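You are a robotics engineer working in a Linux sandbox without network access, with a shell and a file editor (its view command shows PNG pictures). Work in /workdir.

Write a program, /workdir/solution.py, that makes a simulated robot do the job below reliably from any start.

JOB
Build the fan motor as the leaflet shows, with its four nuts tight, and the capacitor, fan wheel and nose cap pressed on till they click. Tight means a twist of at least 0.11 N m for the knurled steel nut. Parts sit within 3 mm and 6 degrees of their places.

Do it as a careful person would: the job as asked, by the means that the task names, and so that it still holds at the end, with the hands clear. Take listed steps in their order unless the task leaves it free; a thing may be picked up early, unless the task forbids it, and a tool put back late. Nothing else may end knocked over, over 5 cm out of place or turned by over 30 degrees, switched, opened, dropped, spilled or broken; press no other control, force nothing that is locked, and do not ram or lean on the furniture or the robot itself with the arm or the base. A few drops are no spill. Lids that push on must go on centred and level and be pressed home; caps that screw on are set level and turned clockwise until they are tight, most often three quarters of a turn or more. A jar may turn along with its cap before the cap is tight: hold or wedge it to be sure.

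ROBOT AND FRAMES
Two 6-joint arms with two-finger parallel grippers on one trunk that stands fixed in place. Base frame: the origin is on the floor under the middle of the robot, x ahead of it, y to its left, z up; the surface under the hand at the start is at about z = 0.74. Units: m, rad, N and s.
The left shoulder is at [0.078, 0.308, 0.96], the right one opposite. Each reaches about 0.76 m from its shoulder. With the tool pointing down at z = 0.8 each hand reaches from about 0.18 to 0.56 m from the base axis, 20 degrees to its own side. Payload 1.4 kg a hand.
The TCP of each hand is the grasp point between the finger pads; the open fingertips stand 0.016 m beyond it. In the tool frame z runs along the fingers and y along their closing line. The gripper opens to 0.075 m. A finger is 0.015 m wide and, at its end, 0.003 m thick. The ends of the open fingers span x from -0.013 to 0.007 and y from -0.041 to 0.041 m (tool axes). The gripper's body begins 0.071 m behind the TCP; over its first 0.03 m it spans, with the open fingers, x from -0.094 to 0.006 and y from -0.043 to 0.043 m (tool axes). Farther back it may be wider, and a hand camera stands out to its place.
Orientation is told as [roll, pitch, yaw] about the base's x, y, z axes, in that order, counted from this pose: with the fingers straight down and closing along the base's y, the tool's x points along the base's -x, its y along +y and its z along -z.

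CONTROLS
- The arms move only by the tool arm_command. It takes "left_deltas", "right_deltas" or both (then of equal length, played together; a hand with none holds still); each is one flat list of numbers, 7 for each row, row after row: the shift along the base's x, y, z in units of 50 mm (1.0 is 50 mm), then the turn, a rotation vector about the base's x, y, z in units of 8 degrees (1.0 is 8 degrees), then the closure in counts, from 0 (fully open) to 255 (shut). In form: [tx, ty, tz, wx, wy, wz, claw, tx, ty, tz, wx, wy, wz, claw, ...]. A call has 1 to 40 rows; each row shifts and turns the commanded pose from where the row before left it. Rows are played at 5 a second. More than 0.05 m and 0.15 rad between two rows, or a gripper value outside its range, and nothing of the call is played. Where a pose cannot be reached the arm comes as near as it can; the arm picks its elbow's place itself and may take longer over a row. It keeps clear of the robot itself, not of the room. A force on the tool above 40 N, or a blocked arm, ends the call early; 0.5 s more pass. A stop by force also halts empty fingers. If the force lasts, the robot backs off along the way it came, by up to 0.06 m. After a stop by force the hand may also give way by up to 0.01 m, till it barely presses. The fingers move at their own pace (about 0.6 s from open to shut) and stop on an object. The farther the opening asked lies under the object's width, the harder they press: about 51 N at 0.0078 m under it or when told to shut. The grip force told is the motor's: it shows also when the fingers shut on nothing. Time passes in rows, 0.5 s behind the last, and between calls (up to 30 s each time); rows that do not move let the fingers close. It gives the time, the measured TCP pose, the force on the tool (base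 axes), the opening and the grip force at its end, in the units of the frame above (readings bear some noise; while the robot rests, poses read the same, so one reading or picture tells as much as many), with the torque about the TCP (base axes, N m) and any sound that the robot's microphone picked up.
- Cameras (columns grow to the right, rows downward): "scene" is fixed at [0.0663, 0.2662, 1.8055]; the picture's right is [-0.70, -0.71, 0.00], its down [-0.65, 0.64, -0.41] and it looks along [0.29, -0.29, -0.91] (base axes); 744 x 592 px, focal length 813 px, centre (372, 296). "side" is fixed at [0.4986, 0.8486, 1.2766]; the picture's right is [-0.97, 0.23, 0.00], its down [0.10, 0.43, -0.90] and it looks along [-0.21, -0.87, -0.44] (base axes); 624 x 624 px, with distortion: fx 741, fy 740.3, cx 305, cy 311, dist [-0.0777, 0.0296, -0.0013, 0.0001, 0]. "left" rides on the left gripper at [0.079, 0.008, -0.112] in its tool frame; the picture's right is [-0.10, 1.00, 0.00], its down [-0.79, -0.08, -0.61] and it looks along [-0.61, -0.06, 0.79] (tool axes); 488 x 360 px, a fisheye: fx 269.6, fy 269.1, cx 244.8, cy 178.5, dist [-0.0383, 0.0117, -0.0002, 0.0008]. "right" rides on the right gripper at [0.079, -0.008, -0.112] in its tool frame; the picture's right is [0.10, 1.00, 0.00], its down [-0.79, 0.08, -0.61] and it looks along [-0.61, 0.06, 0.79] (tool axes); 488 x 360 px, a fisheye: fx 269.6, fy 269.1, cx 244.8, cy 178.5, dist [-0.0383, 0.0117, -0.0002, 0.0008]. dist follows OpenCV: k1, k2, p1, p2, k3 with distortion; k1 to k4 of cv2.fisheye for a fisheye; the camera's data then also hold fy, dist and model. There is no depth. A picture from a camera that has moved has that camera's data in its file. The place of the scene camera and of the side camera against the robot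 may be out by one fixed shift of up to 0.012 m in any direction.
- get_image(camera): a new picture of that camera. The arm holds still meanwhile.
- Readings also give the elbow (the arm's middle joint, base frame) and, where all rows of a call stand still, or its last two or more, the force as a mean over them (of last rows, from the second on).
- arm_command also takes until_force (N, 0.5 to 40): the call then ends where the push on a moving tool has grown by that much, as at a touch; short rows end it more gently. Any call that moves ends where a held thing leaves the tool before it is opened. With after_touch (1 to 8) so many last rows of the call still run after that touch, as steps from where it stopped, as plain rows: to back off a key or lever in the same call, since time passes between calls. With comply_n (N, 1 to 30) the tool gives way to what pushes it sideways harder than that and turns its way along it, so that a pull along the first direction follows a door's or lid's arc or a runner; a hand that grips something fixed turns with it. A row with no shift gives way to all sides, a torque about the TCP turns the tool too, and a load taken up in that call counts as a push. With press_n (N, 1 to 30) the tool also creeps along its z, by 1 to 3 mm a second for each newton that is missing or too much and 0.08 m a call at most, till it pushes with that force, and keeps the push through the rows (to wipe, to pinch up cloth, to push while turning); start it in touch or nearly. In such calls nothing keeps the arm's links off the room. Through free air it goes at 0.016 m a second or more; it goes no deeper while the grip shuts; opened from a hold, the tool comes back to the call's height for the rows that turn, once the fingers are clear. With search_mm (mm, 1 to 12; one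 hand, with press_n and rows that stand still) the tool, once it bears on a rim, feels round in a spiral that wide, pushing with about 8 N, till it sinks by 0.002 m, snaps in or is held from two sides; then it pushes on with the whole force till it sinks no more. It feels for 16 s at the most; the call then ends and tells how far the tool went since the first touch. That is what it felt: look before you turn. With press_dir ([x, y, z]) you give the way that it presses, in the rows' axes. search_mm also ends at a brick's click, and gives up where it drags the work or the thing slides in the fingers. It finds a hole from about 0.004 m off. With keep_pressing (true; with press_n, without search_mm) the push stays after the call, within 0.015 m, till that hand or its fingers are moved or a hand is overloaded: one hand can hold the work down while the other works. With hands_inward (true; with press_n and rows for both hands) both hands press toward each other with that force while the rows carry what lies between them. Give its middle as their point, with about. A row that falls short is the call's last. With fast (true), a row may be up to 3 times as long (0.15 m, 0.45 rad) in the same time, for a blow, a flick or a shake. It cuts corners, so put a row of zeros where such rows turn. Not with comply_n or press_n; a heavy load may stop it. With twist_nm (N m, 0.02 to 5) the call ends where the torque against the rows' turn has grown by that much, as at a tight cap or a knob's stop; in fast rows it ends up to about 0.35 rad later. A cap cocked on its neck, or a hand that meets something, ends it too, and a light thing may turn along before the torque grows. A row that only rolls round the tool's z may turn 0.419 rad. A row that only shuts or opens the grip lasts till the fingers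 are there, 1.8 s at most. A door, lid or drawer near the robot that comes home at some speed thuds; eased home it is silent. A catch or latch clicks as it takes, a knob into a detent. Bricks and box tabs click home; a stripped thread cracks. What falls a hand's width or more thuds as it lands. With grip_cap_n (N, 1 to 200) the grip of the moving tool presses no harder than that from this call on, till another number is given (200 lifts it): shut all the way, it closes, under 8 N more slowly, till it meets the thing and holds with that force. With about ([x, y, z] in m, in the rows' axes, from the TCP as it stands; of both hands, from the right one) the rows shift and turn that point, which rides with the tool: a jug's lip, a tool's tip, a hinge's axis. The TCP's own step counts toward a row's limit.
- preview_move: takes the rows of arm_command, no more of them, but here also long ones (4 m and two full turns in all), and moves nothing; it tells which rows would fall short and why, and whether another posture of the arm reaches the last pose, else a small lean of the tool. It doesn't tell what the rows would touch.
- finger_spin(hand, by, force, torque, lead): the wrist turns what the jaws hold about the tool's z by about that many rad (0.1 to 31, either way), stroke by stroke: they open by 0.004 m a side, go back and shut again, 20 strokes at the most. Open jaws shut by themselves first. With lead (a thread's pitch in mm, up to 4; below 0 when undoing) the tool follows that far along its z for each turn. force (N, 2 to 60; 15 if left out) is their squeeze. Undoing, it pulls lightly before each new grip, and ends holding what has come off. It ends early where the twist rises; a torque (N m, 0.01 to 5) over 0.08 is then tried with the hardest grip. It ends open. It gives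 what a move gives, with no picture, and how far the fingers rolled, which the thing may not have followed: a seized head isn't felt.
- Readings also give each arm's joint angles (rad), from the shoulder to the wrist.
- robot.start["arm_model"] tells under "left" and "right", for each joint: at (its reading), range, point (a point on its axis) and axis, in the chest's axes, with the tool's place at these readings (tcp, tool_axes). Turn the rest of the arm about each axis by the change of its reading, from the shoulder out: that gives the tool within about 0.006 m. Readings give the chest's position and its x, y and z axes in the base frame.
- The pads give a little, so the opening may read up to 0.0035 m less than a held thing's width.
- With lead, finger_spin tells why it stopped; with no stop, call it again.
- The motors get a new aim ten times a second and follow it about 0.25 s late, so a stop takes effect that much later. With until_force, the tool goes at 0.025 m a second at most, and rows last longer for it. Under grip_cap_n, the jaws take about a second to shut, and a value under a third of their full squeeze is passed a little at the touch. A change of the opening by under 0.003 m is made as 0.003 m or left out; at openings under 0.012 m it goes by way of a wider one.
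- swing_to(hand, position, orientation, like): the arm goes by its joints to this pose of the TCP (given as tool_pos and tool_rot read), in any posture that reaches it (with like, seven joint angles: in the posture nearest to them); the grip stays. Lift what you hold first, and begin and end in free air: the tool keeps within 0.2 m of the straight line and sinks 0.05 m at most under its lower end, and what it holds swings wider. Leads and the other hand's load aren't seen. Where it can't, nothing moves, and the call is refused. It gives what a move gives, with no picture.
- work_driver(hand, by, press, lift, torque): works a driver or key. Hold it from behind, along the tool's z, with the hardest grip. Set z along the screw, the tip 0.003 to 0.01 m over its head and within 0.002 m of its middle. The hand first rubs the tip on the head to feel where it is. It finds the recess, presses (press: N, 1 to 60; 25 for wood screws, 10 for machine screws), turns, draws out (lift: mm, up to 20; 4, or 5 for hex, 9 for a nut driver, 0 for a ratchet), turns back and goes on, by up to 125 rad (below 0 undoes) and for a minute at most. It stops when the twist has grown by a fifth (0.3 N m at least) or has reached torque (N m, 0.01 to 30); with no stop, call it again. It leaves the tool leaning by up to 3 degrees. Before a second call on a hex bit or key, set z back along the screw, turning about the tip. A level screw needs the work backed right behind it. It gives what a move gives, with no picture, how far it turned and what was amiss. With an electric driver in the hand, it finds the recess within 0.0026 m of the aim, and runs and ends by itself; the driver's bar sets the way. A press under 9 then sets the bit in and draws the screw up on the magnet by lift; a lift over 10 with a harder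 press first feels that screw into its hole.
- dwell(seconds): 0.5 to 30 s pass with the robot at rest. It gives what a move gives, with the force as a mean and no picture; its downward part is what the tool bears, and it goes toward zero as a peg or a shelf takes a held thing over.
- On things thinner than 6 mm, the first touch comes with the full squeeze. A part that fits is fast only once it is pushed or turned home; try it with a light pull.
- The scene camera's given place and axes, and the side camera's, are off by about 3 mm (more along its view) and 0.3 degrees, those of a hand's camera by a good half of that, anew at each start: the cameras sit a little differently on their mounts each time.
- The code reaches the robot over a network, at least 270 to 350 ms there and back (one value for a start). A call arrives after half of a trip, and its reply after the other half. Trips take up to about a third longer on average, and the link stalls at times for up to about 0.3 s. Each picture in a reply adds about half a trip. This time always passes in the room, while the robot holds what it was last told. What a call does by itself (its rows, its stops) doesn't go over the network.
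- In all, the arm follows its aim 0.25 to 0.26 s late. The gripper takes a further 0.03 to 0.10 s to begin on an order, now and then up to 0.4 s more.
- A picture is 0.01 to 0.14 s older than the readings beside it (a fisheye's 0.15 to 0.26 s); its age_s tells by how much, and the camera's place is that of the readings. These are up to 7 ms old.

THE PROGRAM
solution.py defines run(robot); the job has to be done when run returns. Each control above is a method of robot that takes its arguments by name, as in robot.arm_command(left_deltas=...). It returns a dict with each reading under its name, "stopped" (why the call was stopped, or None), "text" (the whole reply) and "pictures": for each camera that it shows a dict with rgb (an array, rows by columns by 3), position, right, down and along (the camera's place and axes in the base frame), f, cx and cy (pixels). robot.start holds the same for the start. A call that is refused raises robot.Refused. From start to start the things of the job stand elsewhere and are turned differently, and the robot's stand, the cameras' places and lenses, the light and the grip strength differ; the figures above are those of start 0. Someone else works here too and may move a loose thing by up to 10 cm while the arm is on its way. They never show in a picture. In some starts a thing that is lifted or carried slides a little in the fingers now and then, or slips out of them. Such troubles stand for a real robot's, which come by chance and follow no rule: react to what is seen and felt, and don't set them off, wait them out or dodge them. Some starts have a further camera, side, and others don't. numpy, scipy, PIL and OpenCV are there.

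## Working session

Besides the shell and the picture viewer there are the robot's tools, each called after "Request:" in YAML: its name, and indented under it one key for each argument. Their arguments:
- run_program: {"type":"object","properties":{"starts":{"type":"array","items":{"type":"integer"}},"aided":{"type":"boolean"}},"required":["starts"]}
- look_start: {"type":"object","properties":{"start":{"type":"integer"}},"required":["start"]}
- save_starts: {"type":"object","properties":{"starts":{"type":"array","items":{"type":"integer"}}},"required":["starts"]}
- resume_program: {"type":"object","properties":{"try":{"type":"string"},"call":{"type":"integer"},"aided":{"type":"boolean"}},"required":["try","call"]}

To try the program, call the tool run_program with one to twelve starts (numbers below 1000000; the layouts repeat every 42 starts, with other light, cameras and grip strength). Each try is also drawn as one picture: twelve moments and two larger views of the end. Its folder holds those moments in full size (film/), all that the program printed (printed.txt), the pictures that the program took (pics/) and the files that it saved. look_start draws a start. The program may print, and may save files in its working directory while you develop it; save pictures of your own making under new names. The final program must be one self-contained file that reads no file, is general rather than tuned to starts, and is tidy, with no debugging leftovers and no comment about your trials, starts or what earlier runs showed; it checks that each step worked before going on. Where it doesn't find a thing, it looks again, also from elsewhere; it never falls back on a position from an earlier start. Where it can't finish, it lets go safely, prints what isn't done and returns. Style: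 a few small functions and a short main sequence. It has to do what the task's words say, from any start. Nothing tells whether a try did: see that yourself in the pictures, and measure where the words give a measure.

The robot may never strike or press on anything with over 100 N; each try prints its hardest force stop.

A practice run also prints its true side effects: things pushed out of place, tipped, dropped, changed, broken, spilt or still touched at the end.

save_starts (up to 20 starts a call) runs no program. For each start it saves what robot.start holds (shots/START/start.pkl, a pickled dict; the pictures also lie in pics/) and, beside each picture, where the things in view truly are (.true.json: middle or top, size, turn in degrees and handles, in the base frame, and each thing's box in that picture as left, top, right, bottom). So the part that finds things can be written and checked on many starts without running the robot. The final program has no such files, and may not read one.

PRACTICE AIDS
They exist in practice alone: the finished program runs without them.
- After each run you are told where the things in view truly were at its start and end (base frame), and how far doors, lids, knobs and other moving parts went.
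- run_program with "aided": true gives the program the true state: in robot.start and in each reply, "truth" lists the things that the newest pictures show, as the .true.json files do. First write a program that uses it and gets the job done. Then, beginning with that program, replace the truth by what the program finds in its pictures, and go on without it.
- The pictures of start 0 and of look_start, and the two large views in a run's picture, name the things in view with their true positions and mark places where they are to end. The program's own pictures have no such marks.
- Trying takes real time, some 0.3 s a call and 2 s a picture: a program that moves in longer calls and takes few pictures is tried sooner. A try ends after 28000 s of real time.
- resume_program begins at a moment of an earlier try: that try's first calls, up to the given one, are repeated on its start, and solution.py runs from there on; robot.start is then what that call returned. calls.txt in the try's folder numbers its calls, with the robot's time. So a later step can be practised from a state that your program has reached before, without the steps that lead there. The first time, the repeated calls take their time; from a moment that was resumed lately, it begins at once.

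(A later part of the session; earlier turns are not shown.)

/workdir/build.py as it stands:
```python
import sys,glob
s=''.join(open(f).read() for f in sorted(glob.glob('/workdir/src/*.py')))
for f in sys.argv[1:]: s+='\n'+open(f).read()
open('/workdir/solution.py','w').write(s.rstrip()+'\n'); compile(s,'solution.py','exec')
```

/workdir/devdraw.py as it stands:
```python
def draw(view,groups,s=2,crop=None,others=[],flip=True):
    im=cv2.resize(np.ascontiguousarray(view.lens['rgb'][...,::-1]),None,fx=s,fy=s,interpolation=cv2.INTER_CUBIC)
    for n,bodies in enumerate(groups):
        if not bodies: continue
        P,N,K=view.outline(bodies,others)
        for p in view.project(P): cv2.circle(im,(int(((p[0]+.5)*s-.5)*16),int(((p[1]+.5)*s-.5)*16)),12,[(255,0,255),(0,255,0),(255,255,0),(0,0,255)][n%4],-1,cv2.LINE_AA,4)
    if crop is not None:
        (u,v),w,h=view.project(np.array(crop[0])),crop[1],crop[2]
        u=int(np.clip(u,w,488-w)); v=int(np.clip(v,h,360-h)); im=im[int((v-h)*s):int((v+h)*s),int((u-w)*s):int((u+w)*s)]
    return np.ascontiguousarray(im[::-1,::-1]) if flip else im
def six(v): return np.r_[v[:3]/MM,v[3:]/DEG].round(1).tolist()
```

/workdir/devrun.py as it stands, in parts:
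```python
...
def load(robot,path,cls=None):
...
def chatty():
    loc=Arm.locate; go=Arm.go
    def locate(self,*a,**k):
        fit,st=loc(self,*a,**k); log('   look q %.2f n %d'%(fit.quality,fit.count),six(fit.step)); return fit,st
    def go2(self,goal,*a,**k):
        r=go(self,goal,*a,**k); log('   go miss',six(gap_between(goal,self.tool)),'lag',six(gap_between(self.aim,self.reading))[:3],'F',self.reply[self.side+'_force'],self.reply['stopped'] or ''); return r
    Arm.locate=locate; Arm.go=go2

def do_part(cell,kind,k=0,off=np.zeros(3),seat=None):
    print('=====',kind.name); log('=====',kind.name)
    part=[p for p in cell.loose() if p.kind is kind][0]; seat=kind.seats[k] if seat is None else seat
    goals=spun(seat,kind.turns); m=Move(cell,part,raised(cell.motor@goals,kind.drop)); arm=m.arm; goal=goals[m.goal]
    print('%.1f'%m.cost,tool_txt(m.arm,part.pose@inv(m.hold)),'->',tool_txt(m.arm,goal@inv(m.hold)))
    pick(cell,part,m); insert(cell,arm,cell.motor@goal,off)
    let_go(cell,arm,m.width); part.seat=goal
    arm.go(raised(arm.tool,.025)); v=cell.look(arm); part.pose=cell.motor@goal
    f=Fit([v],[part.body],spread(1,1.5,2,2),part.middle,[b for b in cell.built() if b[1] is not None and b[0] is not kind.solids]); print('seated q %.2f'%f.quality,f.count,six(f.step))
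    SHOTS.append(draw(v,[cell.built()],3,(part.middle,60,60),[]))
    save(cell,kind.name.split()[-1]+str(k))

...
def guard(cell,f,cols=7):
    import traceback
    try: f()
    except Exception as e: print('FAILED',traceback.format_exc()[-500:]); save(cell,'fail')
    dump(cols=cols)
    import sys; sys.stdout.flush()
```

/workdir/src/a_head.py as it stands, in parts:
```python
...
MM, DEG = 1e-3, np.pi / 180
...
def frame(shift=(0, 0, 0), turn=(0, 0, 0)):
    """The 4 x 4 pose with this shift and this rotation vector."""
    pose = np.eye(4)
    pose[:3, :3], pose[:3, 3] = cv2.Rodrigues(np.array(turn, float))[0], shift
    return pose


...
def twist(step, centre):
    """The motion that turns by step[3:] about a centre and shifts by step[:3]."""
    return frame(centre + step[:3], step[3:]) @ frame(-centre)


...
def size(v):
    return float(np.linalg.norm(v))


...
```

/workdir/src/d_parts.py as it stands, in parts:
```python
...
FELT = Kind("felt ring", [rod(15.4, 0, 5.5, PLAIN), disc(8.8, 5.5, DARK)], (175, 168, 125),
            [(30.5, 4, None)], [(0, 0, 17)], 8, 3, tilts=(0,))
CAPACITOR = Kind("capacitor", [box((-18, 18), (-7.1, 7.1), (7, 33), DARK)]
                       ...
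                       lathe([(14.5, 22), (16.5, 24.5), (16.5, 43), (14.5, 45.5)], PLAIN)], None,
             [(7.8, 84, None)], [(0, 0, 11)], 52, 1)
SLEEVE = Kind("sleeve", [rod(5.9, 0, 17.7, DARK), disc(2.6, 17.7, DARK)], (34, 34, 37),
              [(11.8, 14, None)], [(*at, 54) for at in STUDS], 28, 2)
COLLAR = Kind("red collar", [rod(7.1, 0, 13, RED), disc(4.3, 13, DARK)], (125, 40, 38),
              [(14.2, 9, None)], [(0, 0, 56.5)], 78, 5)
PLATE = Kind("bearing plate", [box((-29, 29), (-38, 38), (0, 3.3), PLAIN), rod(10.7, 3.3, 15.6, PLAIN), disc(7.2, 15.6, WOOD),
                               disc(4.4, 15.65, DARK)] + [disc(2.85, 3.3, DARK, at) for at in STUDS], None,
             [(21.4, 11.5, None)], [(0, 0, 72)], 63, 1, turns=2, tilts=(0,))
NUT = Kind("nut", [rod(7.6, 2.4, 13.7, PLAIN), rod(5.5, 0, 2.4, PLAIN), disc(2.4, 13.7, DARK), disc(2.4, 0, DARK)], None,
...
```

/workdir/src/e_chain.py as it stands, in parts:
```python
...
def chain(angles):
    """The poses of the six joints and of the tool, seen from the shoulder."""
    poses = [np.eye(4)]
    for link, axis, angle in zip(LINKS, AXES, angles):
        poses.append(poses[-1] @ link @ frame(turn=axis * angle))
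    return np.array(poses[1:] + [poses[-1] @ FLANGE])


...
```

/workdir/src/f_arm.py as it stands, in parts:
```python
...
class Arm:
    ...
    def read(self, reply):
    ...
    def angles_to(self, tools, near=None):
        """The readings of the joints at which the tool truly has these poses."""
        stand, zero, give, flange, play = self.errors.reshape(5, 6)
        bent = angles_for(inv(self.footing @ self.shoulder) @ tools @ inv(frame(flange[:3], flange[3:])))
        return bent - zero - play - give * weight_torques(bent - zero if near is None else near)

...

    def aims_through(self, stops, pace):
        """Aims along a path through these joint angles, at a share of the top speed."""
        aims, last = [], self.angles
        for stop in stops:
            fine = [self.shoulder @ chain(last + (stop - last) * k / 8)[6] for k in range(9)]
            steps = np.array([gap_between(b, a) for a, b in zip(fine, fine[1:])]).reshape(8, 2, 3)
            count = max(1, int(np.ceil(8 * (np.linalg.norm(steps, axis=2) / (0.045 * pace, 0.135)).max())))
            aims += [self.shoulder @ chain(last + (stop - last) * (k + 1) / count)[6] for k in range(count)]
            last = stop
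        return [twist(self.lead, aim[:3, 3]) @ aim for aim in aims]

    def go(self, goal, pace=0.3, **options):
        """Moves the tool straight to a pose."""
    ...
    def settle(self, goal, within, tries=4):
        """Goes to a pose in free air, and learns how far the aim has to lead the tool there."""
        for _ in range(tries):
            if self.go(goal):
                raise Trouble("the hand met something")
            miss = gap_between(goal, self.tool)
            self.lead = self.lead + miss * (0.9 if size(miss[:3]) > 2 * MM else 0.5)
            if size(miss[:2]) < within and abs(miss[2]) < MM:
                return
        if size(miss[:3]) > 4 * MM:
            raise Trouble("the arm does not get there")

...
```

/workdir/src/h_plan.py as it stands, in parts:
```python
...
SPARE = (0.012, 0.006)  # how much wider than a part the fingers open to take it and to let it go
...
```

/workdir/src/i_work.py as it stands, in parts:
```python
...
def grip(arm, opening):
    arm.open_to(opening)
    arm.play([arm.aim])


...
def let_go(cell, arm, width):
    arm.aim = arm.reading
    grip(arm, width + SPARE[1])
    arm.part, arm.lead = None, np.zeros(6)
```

View /workdir/runs/016_start0/shots.png

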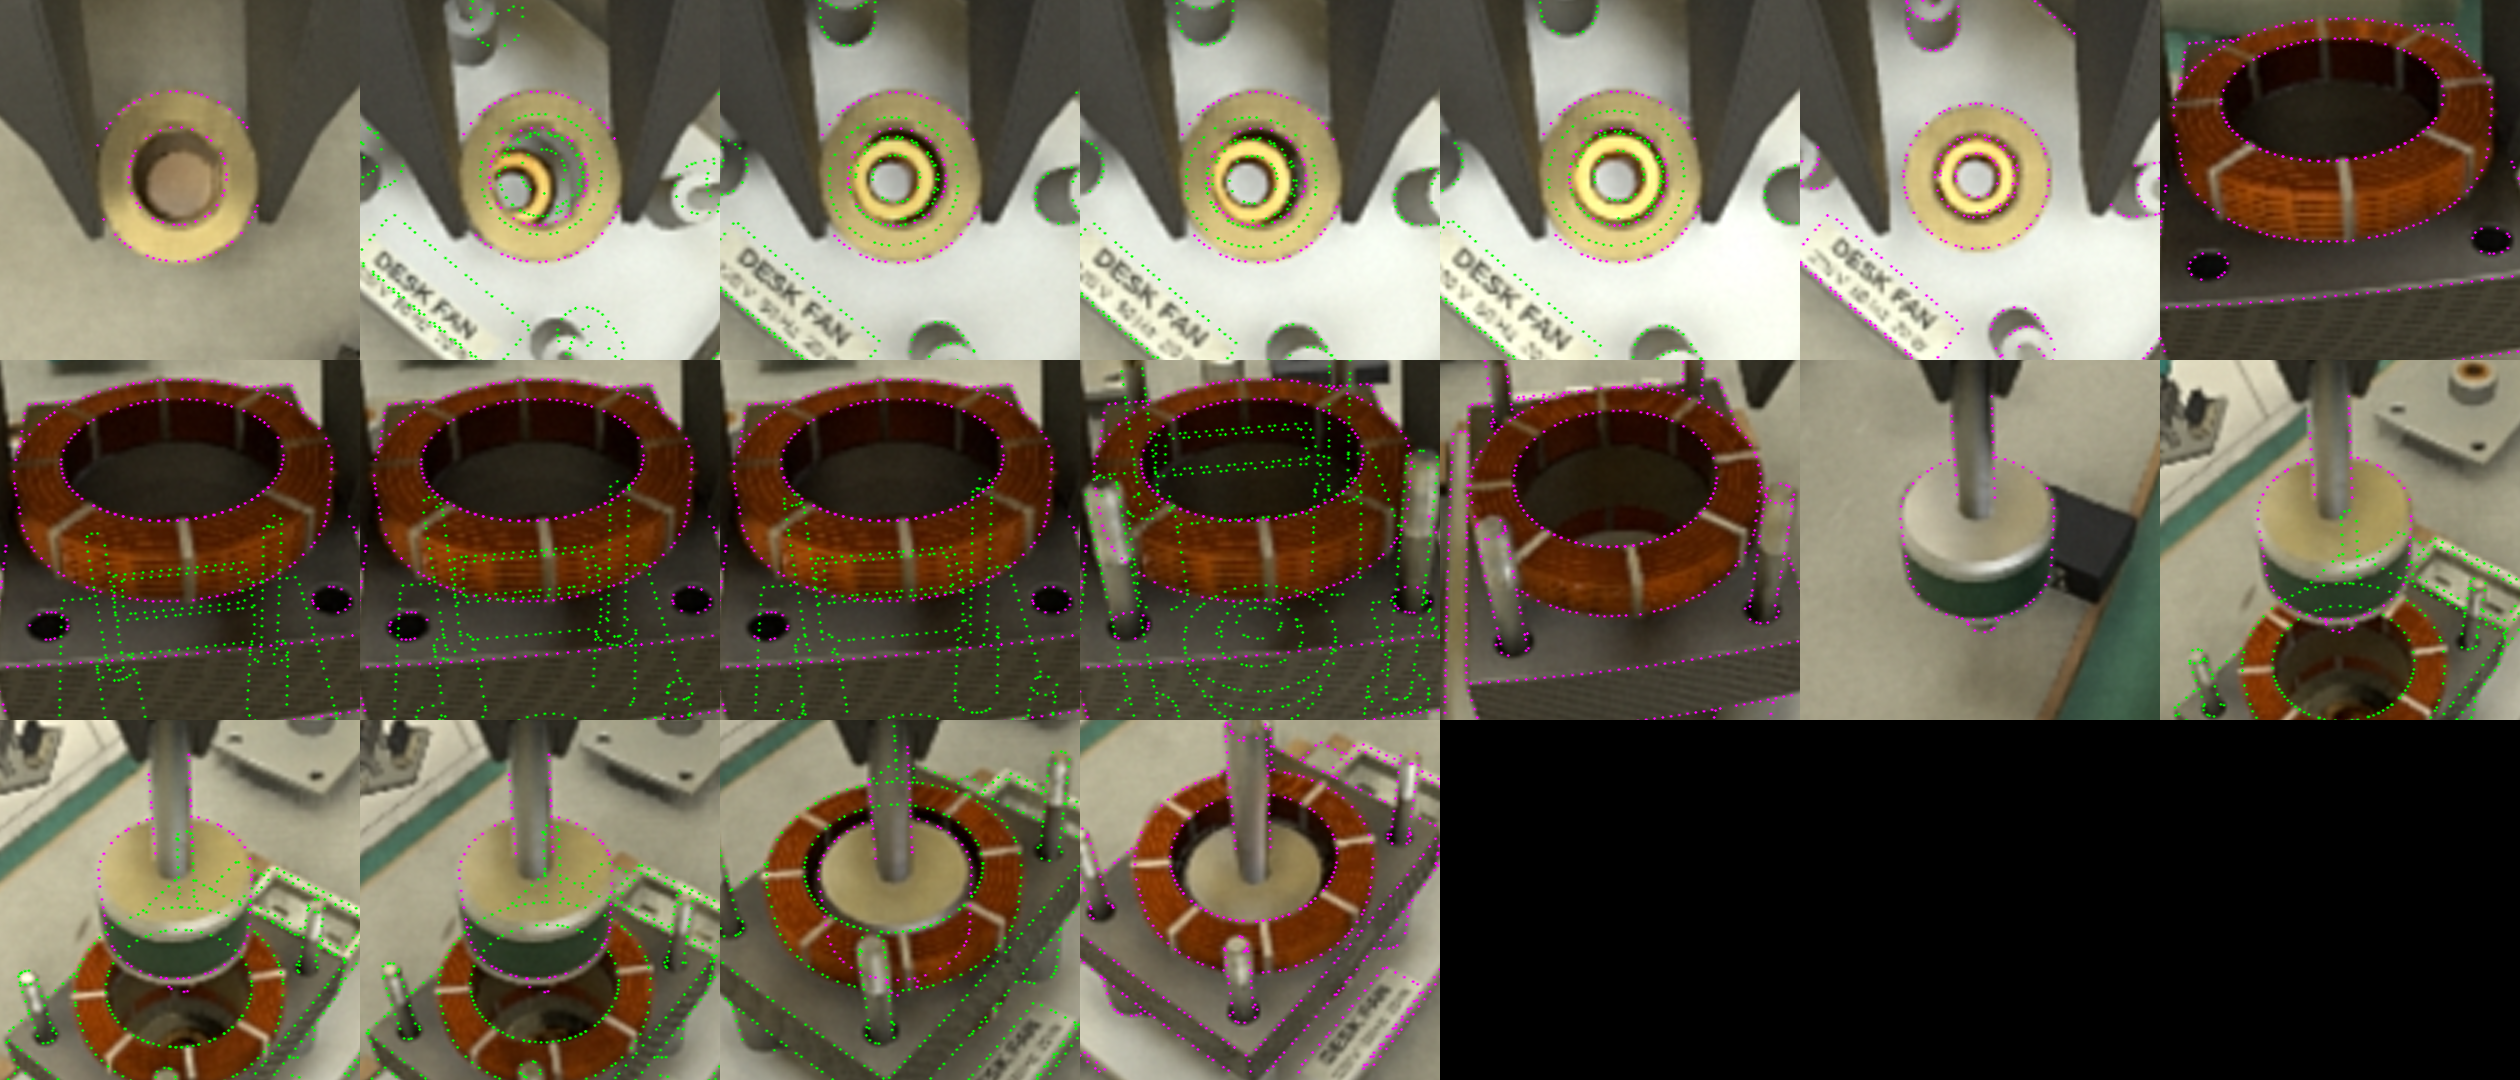

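```bash
cd /workdir && python3 - <<'E'
s=open('src/f_arm.py').read()
s=s.replace('''            aims += [self.shoulder @ chain(last + (stop - last) * (k + 1) / count)[6] for k in range(count)]
            last = stop
        return [twist(self.lead, aim[:3, 3]) @ aim for aim in aims]
''','''            aims += [self.aim_for(last + (stop - last) * (k + 1) / count) for k in range(count)]
            last = stop
        return aims
''').replace('''    def aims_through(self''','''    def aim_for(self, angles):
        return self.shoulder @ chain(angles + self.lead)[6]

    def aims_through(self''').replace("self.shoulder @ chain(last + (stop - last) * k / 8)[6]","self.aim_for(last + (stop - last) * k / 8)")
s=s.replace("self.lead = self.lead + miss * (0.9 if size(miss[:3]) > 2 * MM else 0.5)","self.lead = self.lead + (self.angles_to(goal) - self.angles) * (0.8 if size(miss[:3]) > 3 * MM else 0.4)")
open('src/f_arm.py','w').write(s)
s=open('src/i_work.py').read()
s=s.replace('''    arm.aim = arm.reading
    grip(arm, width + SPARE[1])
    arm.part, arm.lead = None, np.zeros(6)
''','''    arm.lead = np.zeros(6)
    arm.go(arm.tool)
    grip(arm, width + SPARE[1])
    arm.part = None
''')
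open('src/i_work.py','w').write(s)
s=open('src/d_parts.py').read()
s=s.replace("[(0, 0, 17)], 8, 3,","[(0, 0, 18)], 8, 3,").replace("[(0, 0, 11)], 52, 1)","[(0, 0, 12)], 51, 1)").replace("56.5)], 78, 5)","57.5)], 78, 4)").replace("72)], 63,","72)], 63.5,")
open('src/d_parts.py','w').write(s)
E
cat > x4.py <<'E'
def run(robot):
    cell=load(robot,'/workdir/runs/016_start0/ck_rotor0.pkl'); chatty()
    for p in cell.parts:
        if p.seat is not None: p.seat[2,3]=p.kind.seats[0][2,3]
    a=cell.arms[0]; a.lead=np.zeros(6); a.aim=frame(np.array([3.2,-5.0,2.5])*MM)@a.aim
    def f():
        do_part(cell,COLLAR)
        for k,off in enumerate([0*X,X*.0025,Y*.0015,0*X]): do_part(cell,SLEEVE,k,off)
        do_part(cell,PLATE)
    guard(cell,f,8)
E
sed -i 's/3,(part.middle,60,60)/2.5,(carry(part.pose,0*Z) if part.kind is not ROTOR else part.middle,45,45)/' src/i_work.py devrun.py
python3 build.py devdraw.py devrun.py x4.py
```

```text
(no output)
```

Request:
resume_program:
  try: "runs/016_start0"
  call: 177

```text
start 0: the program ran to its end; ended at 731 s after 216 calls; force stops 0; side effects: none; picture: runs/017_start0/film.png
truly, at the start (base frame, m): bronze bush middle [0.39, 0.113, 0.759], turned -14.0 degrees; oil felt ring middle [0.429, 0.13, 0.762], turned -90.0 degrees; wound motor core middle [0.461, 0.219, 0.769], turned -161.0 degrees; motor rotor middle [0.268, 0.05, 0.813], turned -2.0 degrees; red shaft collar middle [0.534, 0.065, 0.757], turned -142.0 degrees; black stud sleeve middle [0.376, 0.287, 0.76], turned 177.0 degrees; black stud sleeve middle [0.388, 0.188, 0.76], turned 121.0 degrees; black stud sleeve middle [0.528, 0.22, 0.76], turned -109.0 degrees; black stud sleeve middle [0.345, -0.114, 0.76], turned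 4.0 degrees; bearing plate middle [0.499, -0.18, 0.769], turned -90.0 degrees; knurled steel nut middle [0.439, -0.163, 0.758], turned -180.0 degrees; knurled steel nut middle [0.338, -0.192, 0.758], turned -153.0 degrees; knurled steel nut middle [0.339, -0.277, 0.758], turned -167.0 degrees; knurled steel nut middle [0.345, -0.323, 0.758], turned 122.0 degrees; black run capacitor middle [0.262, -0.001, 0.758], turned -169.0 degrees; teal fan wheel middle [0.455, -0.332, 0.77], turned 81.0 degrees
truly, at the end (base frame, m): bronze bush middle [0.438, -0.01, 0.769], turned -30.0 degrees; oil felt ring middle [0.439, -0.01, 0.772], turned 90.0 degrees; wound motor core middle [0.44, -0.009, 0.796], turned 90.0 degrees; motor rotor middle [0.439, -0.009, 0.825], turned 11.0 degrees; red shaft collar middle [0.439, -0.01, 0.813], turned -156.0 degrees; black stud sleeve middle [0.418, 0.021, 0.814], turned 116.0 degrees; black stud sleeve middle [0.46, -0.039, 0.814], turned 91.0 degrees; black stud sleeve middle [0.418, -0.039, 0.814], turned -95.0 degrees; black stud sleeve middle [0.469, 0.118, 0.757], turned 17.0 degrees; bearing plate middle [0.439, -0.009, 0.831], turned -89.0 degrees; knurled steel nut middle [0.439, -0.163, 0.758], turned -180.0 degrees; knurled steel nut middle [0.338, -0.192, 0.758], turned -153.0 degrees; knurled steel nut middle [0.339, -0.277, 0.758], turned -167.0 degrees; knurled steel nut middle [0.345, -0.323, 0.758], turned 122.0 degrees; black run capacitor middle [0.262, -0.001, 0.758], turned -139.0 degrees; teal fan wheel middle [0.456, -0.332, 0.77], turned 81.0 degrees
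===== red collar
2.6 left head -30 lean 20 q [-0.5, 1.0, -0.4, 0.5, -0.1, 0.0] -> left head -45 lean 19 q [-0.7, 0.7, -0.2, 0.6, -0.1, 0.1]
seated q 0.22 20 [-0.3, 0.3, -0.5, -0.2, 0.2, -0.1]
CHECKPOINT collar0 call 218 t 384.2 real 224
===== sleeve
1.9 left head -29 lean 19 q [-0.3, 0.4, 0.7, 0.1, -0.1, 0.2] -> left head -60 lean 20 q [-0.7, 0.9, -0.4, 0.7, -0.2, 0.3]
seated q 0.57 13 [-0.1, 0.1, -0.4, -0.0, 0.0, 0.0]
CHECKPOINT sleeve0 call 249 t 438.2 real 290
===== sleeve
2.0 right head 30 lean 19 q [0.6, 0.4, 0.7, 0.1, -0.1, 0.1] -> right head 59 lean 19 q [0.7, 0.9, -0.4, 0.7, 0.1, -0.4]
seated q 0.30 11 [-0.2, -0.1, -0.5, 0.0, -0.0, -0.0]
CHECKPOINT sleeve1 call 286 t 531.4 real 416
===== sleeve
1.4 left head 0 lean 24 q [-0.0, 0.3, 0.9, -0.1, -0.0, -0.1] -> left head -59 lean 25 q [-0.6, 0.5, 0.2, 0.4, -0.2, 0.4]
seated q 0.17 27 [-0.4, -0.5, -0.0, 0.0, -0.1, 0.1]
CHECKPOINT sleeve2 call 323 t 603.3 real 501
===== sleeve
3.1 left head 0 lean 29 q [-0.2, 0.7, 0.3, 0.1, 0.1, -0.2] -> left head 14 lean 29 q [-0.9, 0.8, -0.2, 0.7, 0.4, -1.1]
seated q 0.29 26 [-0.1, 0.9, -0.2, 0.3, -0.0, 0.1]
CHECKPOINT sleeve3 call 356 t 659.7 real 574
===== bearing plate
1.7 right head 29 lean 19 q [0.3, 0.7, 0.1, 0.4, 0.0, -0.2] -> right head 29 lean 20 q [0.7, 0.7, -0.1, 0.6, -0.1, 0.1]
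seated q 0.49 261 [0.1, 0.0, 0.0, 0.3, -0.4, 0.7]
CHECKPOINT plate0 call 393 t 730.1 real 660
```

```bash
cd /workdir && grep -v 'look q\|go miss\|cross\|^left\|^right\|^chest' runs/017_start0/log.txt | cut -c1-420
```

```text
===== red collar
refit red collar q 0.70 n 101 [-0.0, 0.4, -0.0, -0.2, -0.2, -0.1]
refit red collar q 0.69 n 147 [-0.0, -0.0, -0.1, -0.1, -0.3, -0.1]
refit red collar q 0.68 n 195 [0.1, -0.1, 0.0, -0.4, -0.4, -0.2]
gap 12.8 force 51.3
refit red collar q 0.55 n 31 [0.2, -0.4, 0.0, 0.0, -0.1, -0.0]
hold off plan [-1.8, -0.1, -1.5, 0.2, -0.7, 0.1]
refit red collar q 0.51 n 31 [0.0, 0.0, -0.0, 0.0, -0.2, 0.0]
refit red collar q 0.31 n 31 [0.1, 0.0, -0.1, -0.1, 0.1, -0.0]
refit red collar q 0.37 n 30 [0.0, -0.1, -0.1, -0.1, 0.0, -0.0]
refit red collar q 0.40 n 29 [0.0, -0.1, -0.1, -0.1, -0.0, -0.0]
part off [0.5, -1.1, 78.6, -0.0, 0.0, -0.3]
height -5.293465075862159
refit red collar q 0.01 n 10 [-0.0, -0.0, 0.0, -0.0, 0.0, 0.0]
part off [0.2, -0.5, 4.5, 0.2, 0.4, -0.3]
===== sleeve
refit sleeve q 0.78 n 90 [0.2, 0.1, 0.1, -0.0, -0.0, -0.1]
refit sleeve q 0.75 n 130 [-0.1, -0.1, 0.0, -0.1, 0.0, -0.0]
refit sleeve q 0.73 n 173 [-0.0, -0.0, 0.0, -0.0, 0.1, -0.1]
gap 10.8 force 50.9
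refit sleeve q 0.60 n 28 [0.3, -0.3, 0.0, -0.1, 0.0, -0.0]
hold off plan [-0.6, -0.1, -1.0, 0.3, 0.2, -0.1]
refit sleeve q 0.61 n 28 [0.0, -0.0, -0.1, 0.0, -0.1, -0.0]
refit sleeve q 0.53 n 23 [0.0, 0.0, -0.1, 0.0, -0.1, -0.0]
refit sleeve q 0.52 n 15 [-0.1, 0.0, -0.0, 0.0, -0.1, -0.0]
refit sleeve q 0.55 n 21 [-0.1, -0.1, 0.0, 0.1, -0.4, -0.0]
part off [0.1, -0.2, 29.4, 0.1, -0.4, 0.1]
height -3.5206814611208976
refit sleeve q 0.50 n 10 [0.1, 0.1, -0.0, 0.1, -0.2, -0.0]
part off [0.1, -0.1, 3.6, 0.1, -0.4, 0.1]
===== sleeve
refit sleeve q 0.67 n 93 [-0.2, 0.0, -0.2, 0.2, -0.3, -0.1]
refit sleeve q 0.67 n 133 [0.1, -0.1, -0.1, 0.2, -0.2, -0.0]
refit sleeve q 0.67 n 174 [0.1, 0.0, -0.1, 0.1, -0.2, 0.0]
gap 10.4 force 50.8
refit sleeve q 0.56 n 27 [1.5, 0.6, 0.1, 0.2, -0.0, -0.0]
hold off plan [-1.0, 0.0, -0.6, -0.4, -0.3, -0.2]
refit sleeve q 0.59 n 27 [0.1, 0.0, 0.1, 0.1, 0.0, 0.0]
refit sleeve q 0.59 n 26 [0.0, 0.0, -0.1, 0.2, -0.0, -0.0]
refit sleeve q 0.57 n 26 [0.1, 0.1, -0.1, 0.1, -0.0, -0.0]
refit sleeve q 0.62 n 26 [-0.0, 0.0, -0.1, 0.1, 0.0, -0.0]
part off [2.7, -0.2, 29.6, 0.5, 0.0, -0.0]
height -0.9944258690865695
refit sleeve q 0.60 n 26 [0.0, 0.1, -0.0, 0.1, 0.0, -0.0]
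part off [3.4, 0.5, 27.8, 0.3, -0.1, -0.0]
time: 525.2
the right tool went since the first touch: [0.0, -0.0004, -0.0002]
refit sleeve q 0.57 n 23 [-0.0, 0.1, -0.1, 0.1, -0.0, 0.0]
part off [4.1, 1.0, 28.0, 2.2, -2.0, 0.0]
===== sleeve
refit sleeve q 0.70 n 90 [0.1, 0.2, 0.0, 0.1, -0.0, 0.1]
refit sleeve q 0.70 n 131 [-0.0, 0.1, 0.0, 0.1, 0.0, 0.0]
refit sleeve q 0.70 n 174 [-0.0, 0.0, 0.1, 0.0, -0.0, -0.1]
gap 11.2 force 51.3
refit sleeve q 0.64 n 30 [1.4, -0.3, 0.2, 0.1, -0.0, -0.1]
hold off plan [-0.3, -0.1, -0.4, -0.1, -0.0, 0.2]
refit sleeve q 0.67 n 29 [0.0, 0.0, 0.0, 0.0, -0.1, -0.0]
refit sleeve q 0.48 n 28 [-0.0, 0.0, 0.0, 0.1, -0.0, -0.0]
refit sleeve q 0.41 n 29 [0.0, 0.0, -0.0, 0.0, 0.0, 0.0]
refit sleeve q 0.43 n 29 [-0.1, -0.1, 0.0, -0.1, 0.1, -0.0]
part off [0.6, 0.7, 30.2, -0.3, 0.0, -0.3]
height -0.31269193078423996
refit sleeve q 0.47 n 35 [-0.1, -0.1, -0.0, 0.0, -0.1, 0.0]
part off [0.1, 0.5, 27.9, -0.4, -0.0, -0.3]
time: 597.8
the left tool went since the first touch: [-0.0011, -0.002, -0.0287]
stopped in row 5 (left hand): it sank and bears again, or is held from two sides; the commanded pose is now the measured one
refit sleeve q 0.36 n 19 [-0.0, -0.1, -0.0, 0.0, -0.1, 0.0]
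part off [-0.2, -1.3, -0.3, -0.5, -1.6, -0.4]
===== sleeve
refit sleeve q 0.69 n 89 [0.1, -0.2, 0.2, -0.0, -0.1, -0.2]
refit sleeve q 0.67 n 130 [0.0, 0.1, 0.3, 0.0, -0.0, -0.1]
refit sleeve q 0.57 n 173 [-0.2, 0.2, 0.0, -0.0, 0.1, -0.0]
gap 10.4 force 51.5
refit sleeve q 0.61 n 32 [-0.2, -0.3, -0.1, -0.0, -0.0, -0.1]
hold off plan [0.4, -0.1, 1.0, 0.3, 0.1, 0.1]
refit sleeve q 0.60 n 32 [0.1, -0.0, -0.0, 0.0, 0.1, -0.0]
refit sleeve q 0.57 n 32 [0.1, -0.0, -0.1, 0.1, 0.0, -0.0]
refit sleeve q 0.42 n 32 [0.0, 0.0, -0.1, 0.0, -0.0, 0.0]
refit sleeve q 0.37 n 32 [-0.1, 0.1, -0.1, 0.0, 0.1, 0.0]
part off [-0.1, -0.4, 29.2, 0.1, -0.2, -0.1]
height -3.2069429869373387
refit sleeve q 0.19 n 25 [0.0, -0.1, -0.0, 0.1, -0.0, -0.0]
part off [0.3, 0.1, 2.8, -0.1, -0.0, 0.0]
===== bearing plate
refit bearing plate q 0.56 n 760 [0.2, -0.3, -0.1, 0.1, -0.4, 0.0]
refit bearing plate q 0.55 n 1075 [0.2, -0.0, -0.1, 0.1, -0.2, 0.1]
refit bearing plate q 0.54 n 1400 [0.2, -0.1, -0.1, 0.1, -0.2, -0.1]
gap 20.8 force 50.8
refit bearing plate q 0.61 n 303 [-0.3, 0.0, 0.2, 0.3, -0.3, -0.1]
hold off plan [-0.6, 0.1, -0.2, 0.1, -0.5, 0.1]
refit bearing plate q 0.56 n 301 [-0.2, -0.1, 0.2, 0.1, 0.1, 0.1]
refit bearing plate q 0.58 n 301 [-0.2, -0.2, 0.2, -0.2, 0.4, -0.2]
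refit bearing plate q 0.59 n 303 [-0.2, -0.1, 0.2, -0.2, 0.1, -0.1]
refit bearing plate q 0.57 n 302 [-0.1, -0.1, 0.2, -0.2, -0.1, -0.3]
part off [-0.5, -0.6, 65.7, -0.4, 0.1, -0.4]
height -6.439895658196278
refit bearing plate q 0.57 n 266 [-0.3, -0.2, -0.2, -2.7, 4.7, 0.7]
part off [4.4, 3.2, 19.6, -2.0, 3.6, 1.0]
```

View /workdir/runs/017_start0/shots.png

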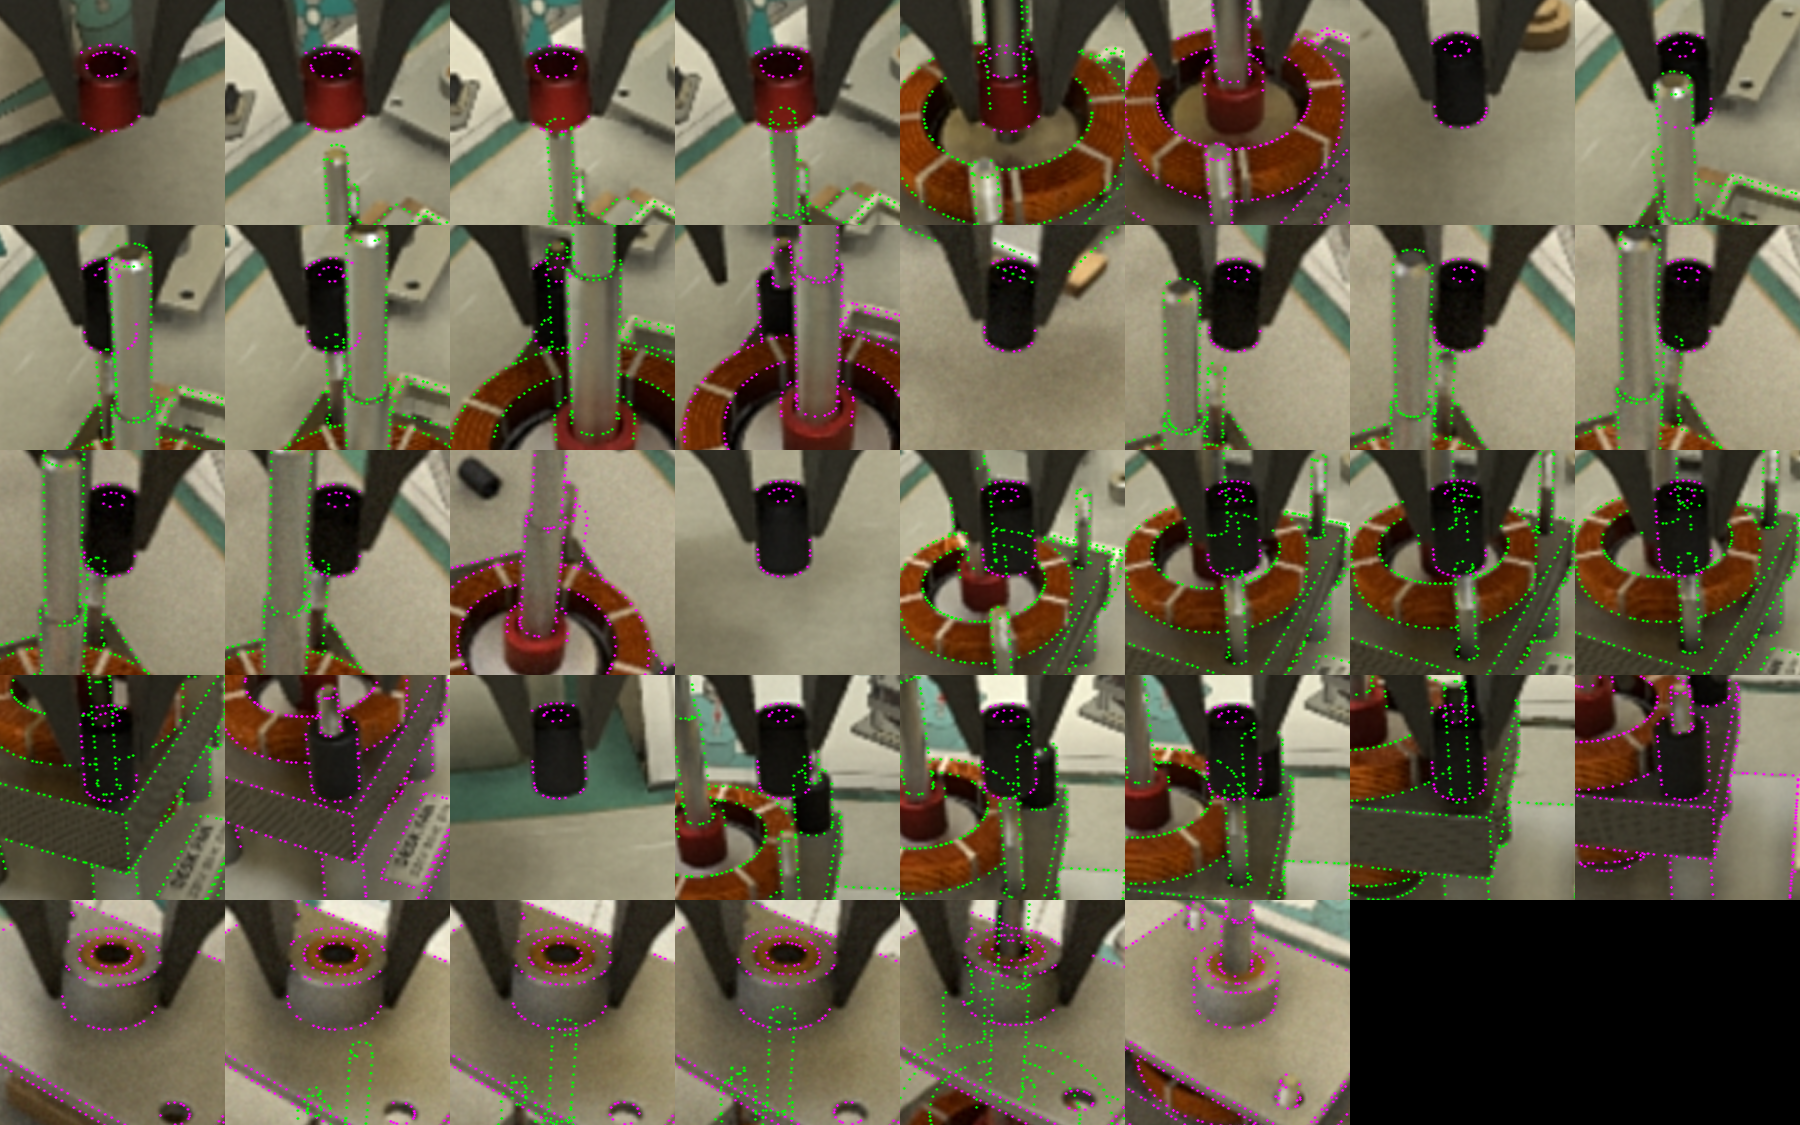

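```bash
cd /workdir && ls && wc -l src/*.py
```

```text
ba.py
ba0.pkl
ba0.py
ba1.pkl
ba_after.pkl
ba_before.pkl
ba_parts.pkl
build.py
cal0.py
calib.pkl
dev.py
devdraw.py
devrun.py
edge0.py
exp1.py
exp2.py
geo0.py
lib0.py
models.py
mont.py
o1.txt
o2.txt
old
pics
poses6.pkl
runs
shots
solution.py
src
start0
t1.py
t10.py
t11.py
t12.py
t13.py
t14.py
t15.py
t16.py
t17.py
t18.py
t19.py
t2.py
t20.py
t21.py
t3.py
t4.py
t5.py
t6.py
t7.py
t8.py
t9.py
truth.py
v
x1.py
x2.py
x3.py
x4.py
x_survey.py
   69 src/a_head.py
   77 src/b_shape.py
  138 src/c_vision.py
  134 src/d_parts.py
   42 src/e_chain.py
   85 src/e_find.py
  148 src/f_arm.py
  129 src/g_cell.py
   71 src/h_plan.py
   95 src/i_work.py
  988 total
```

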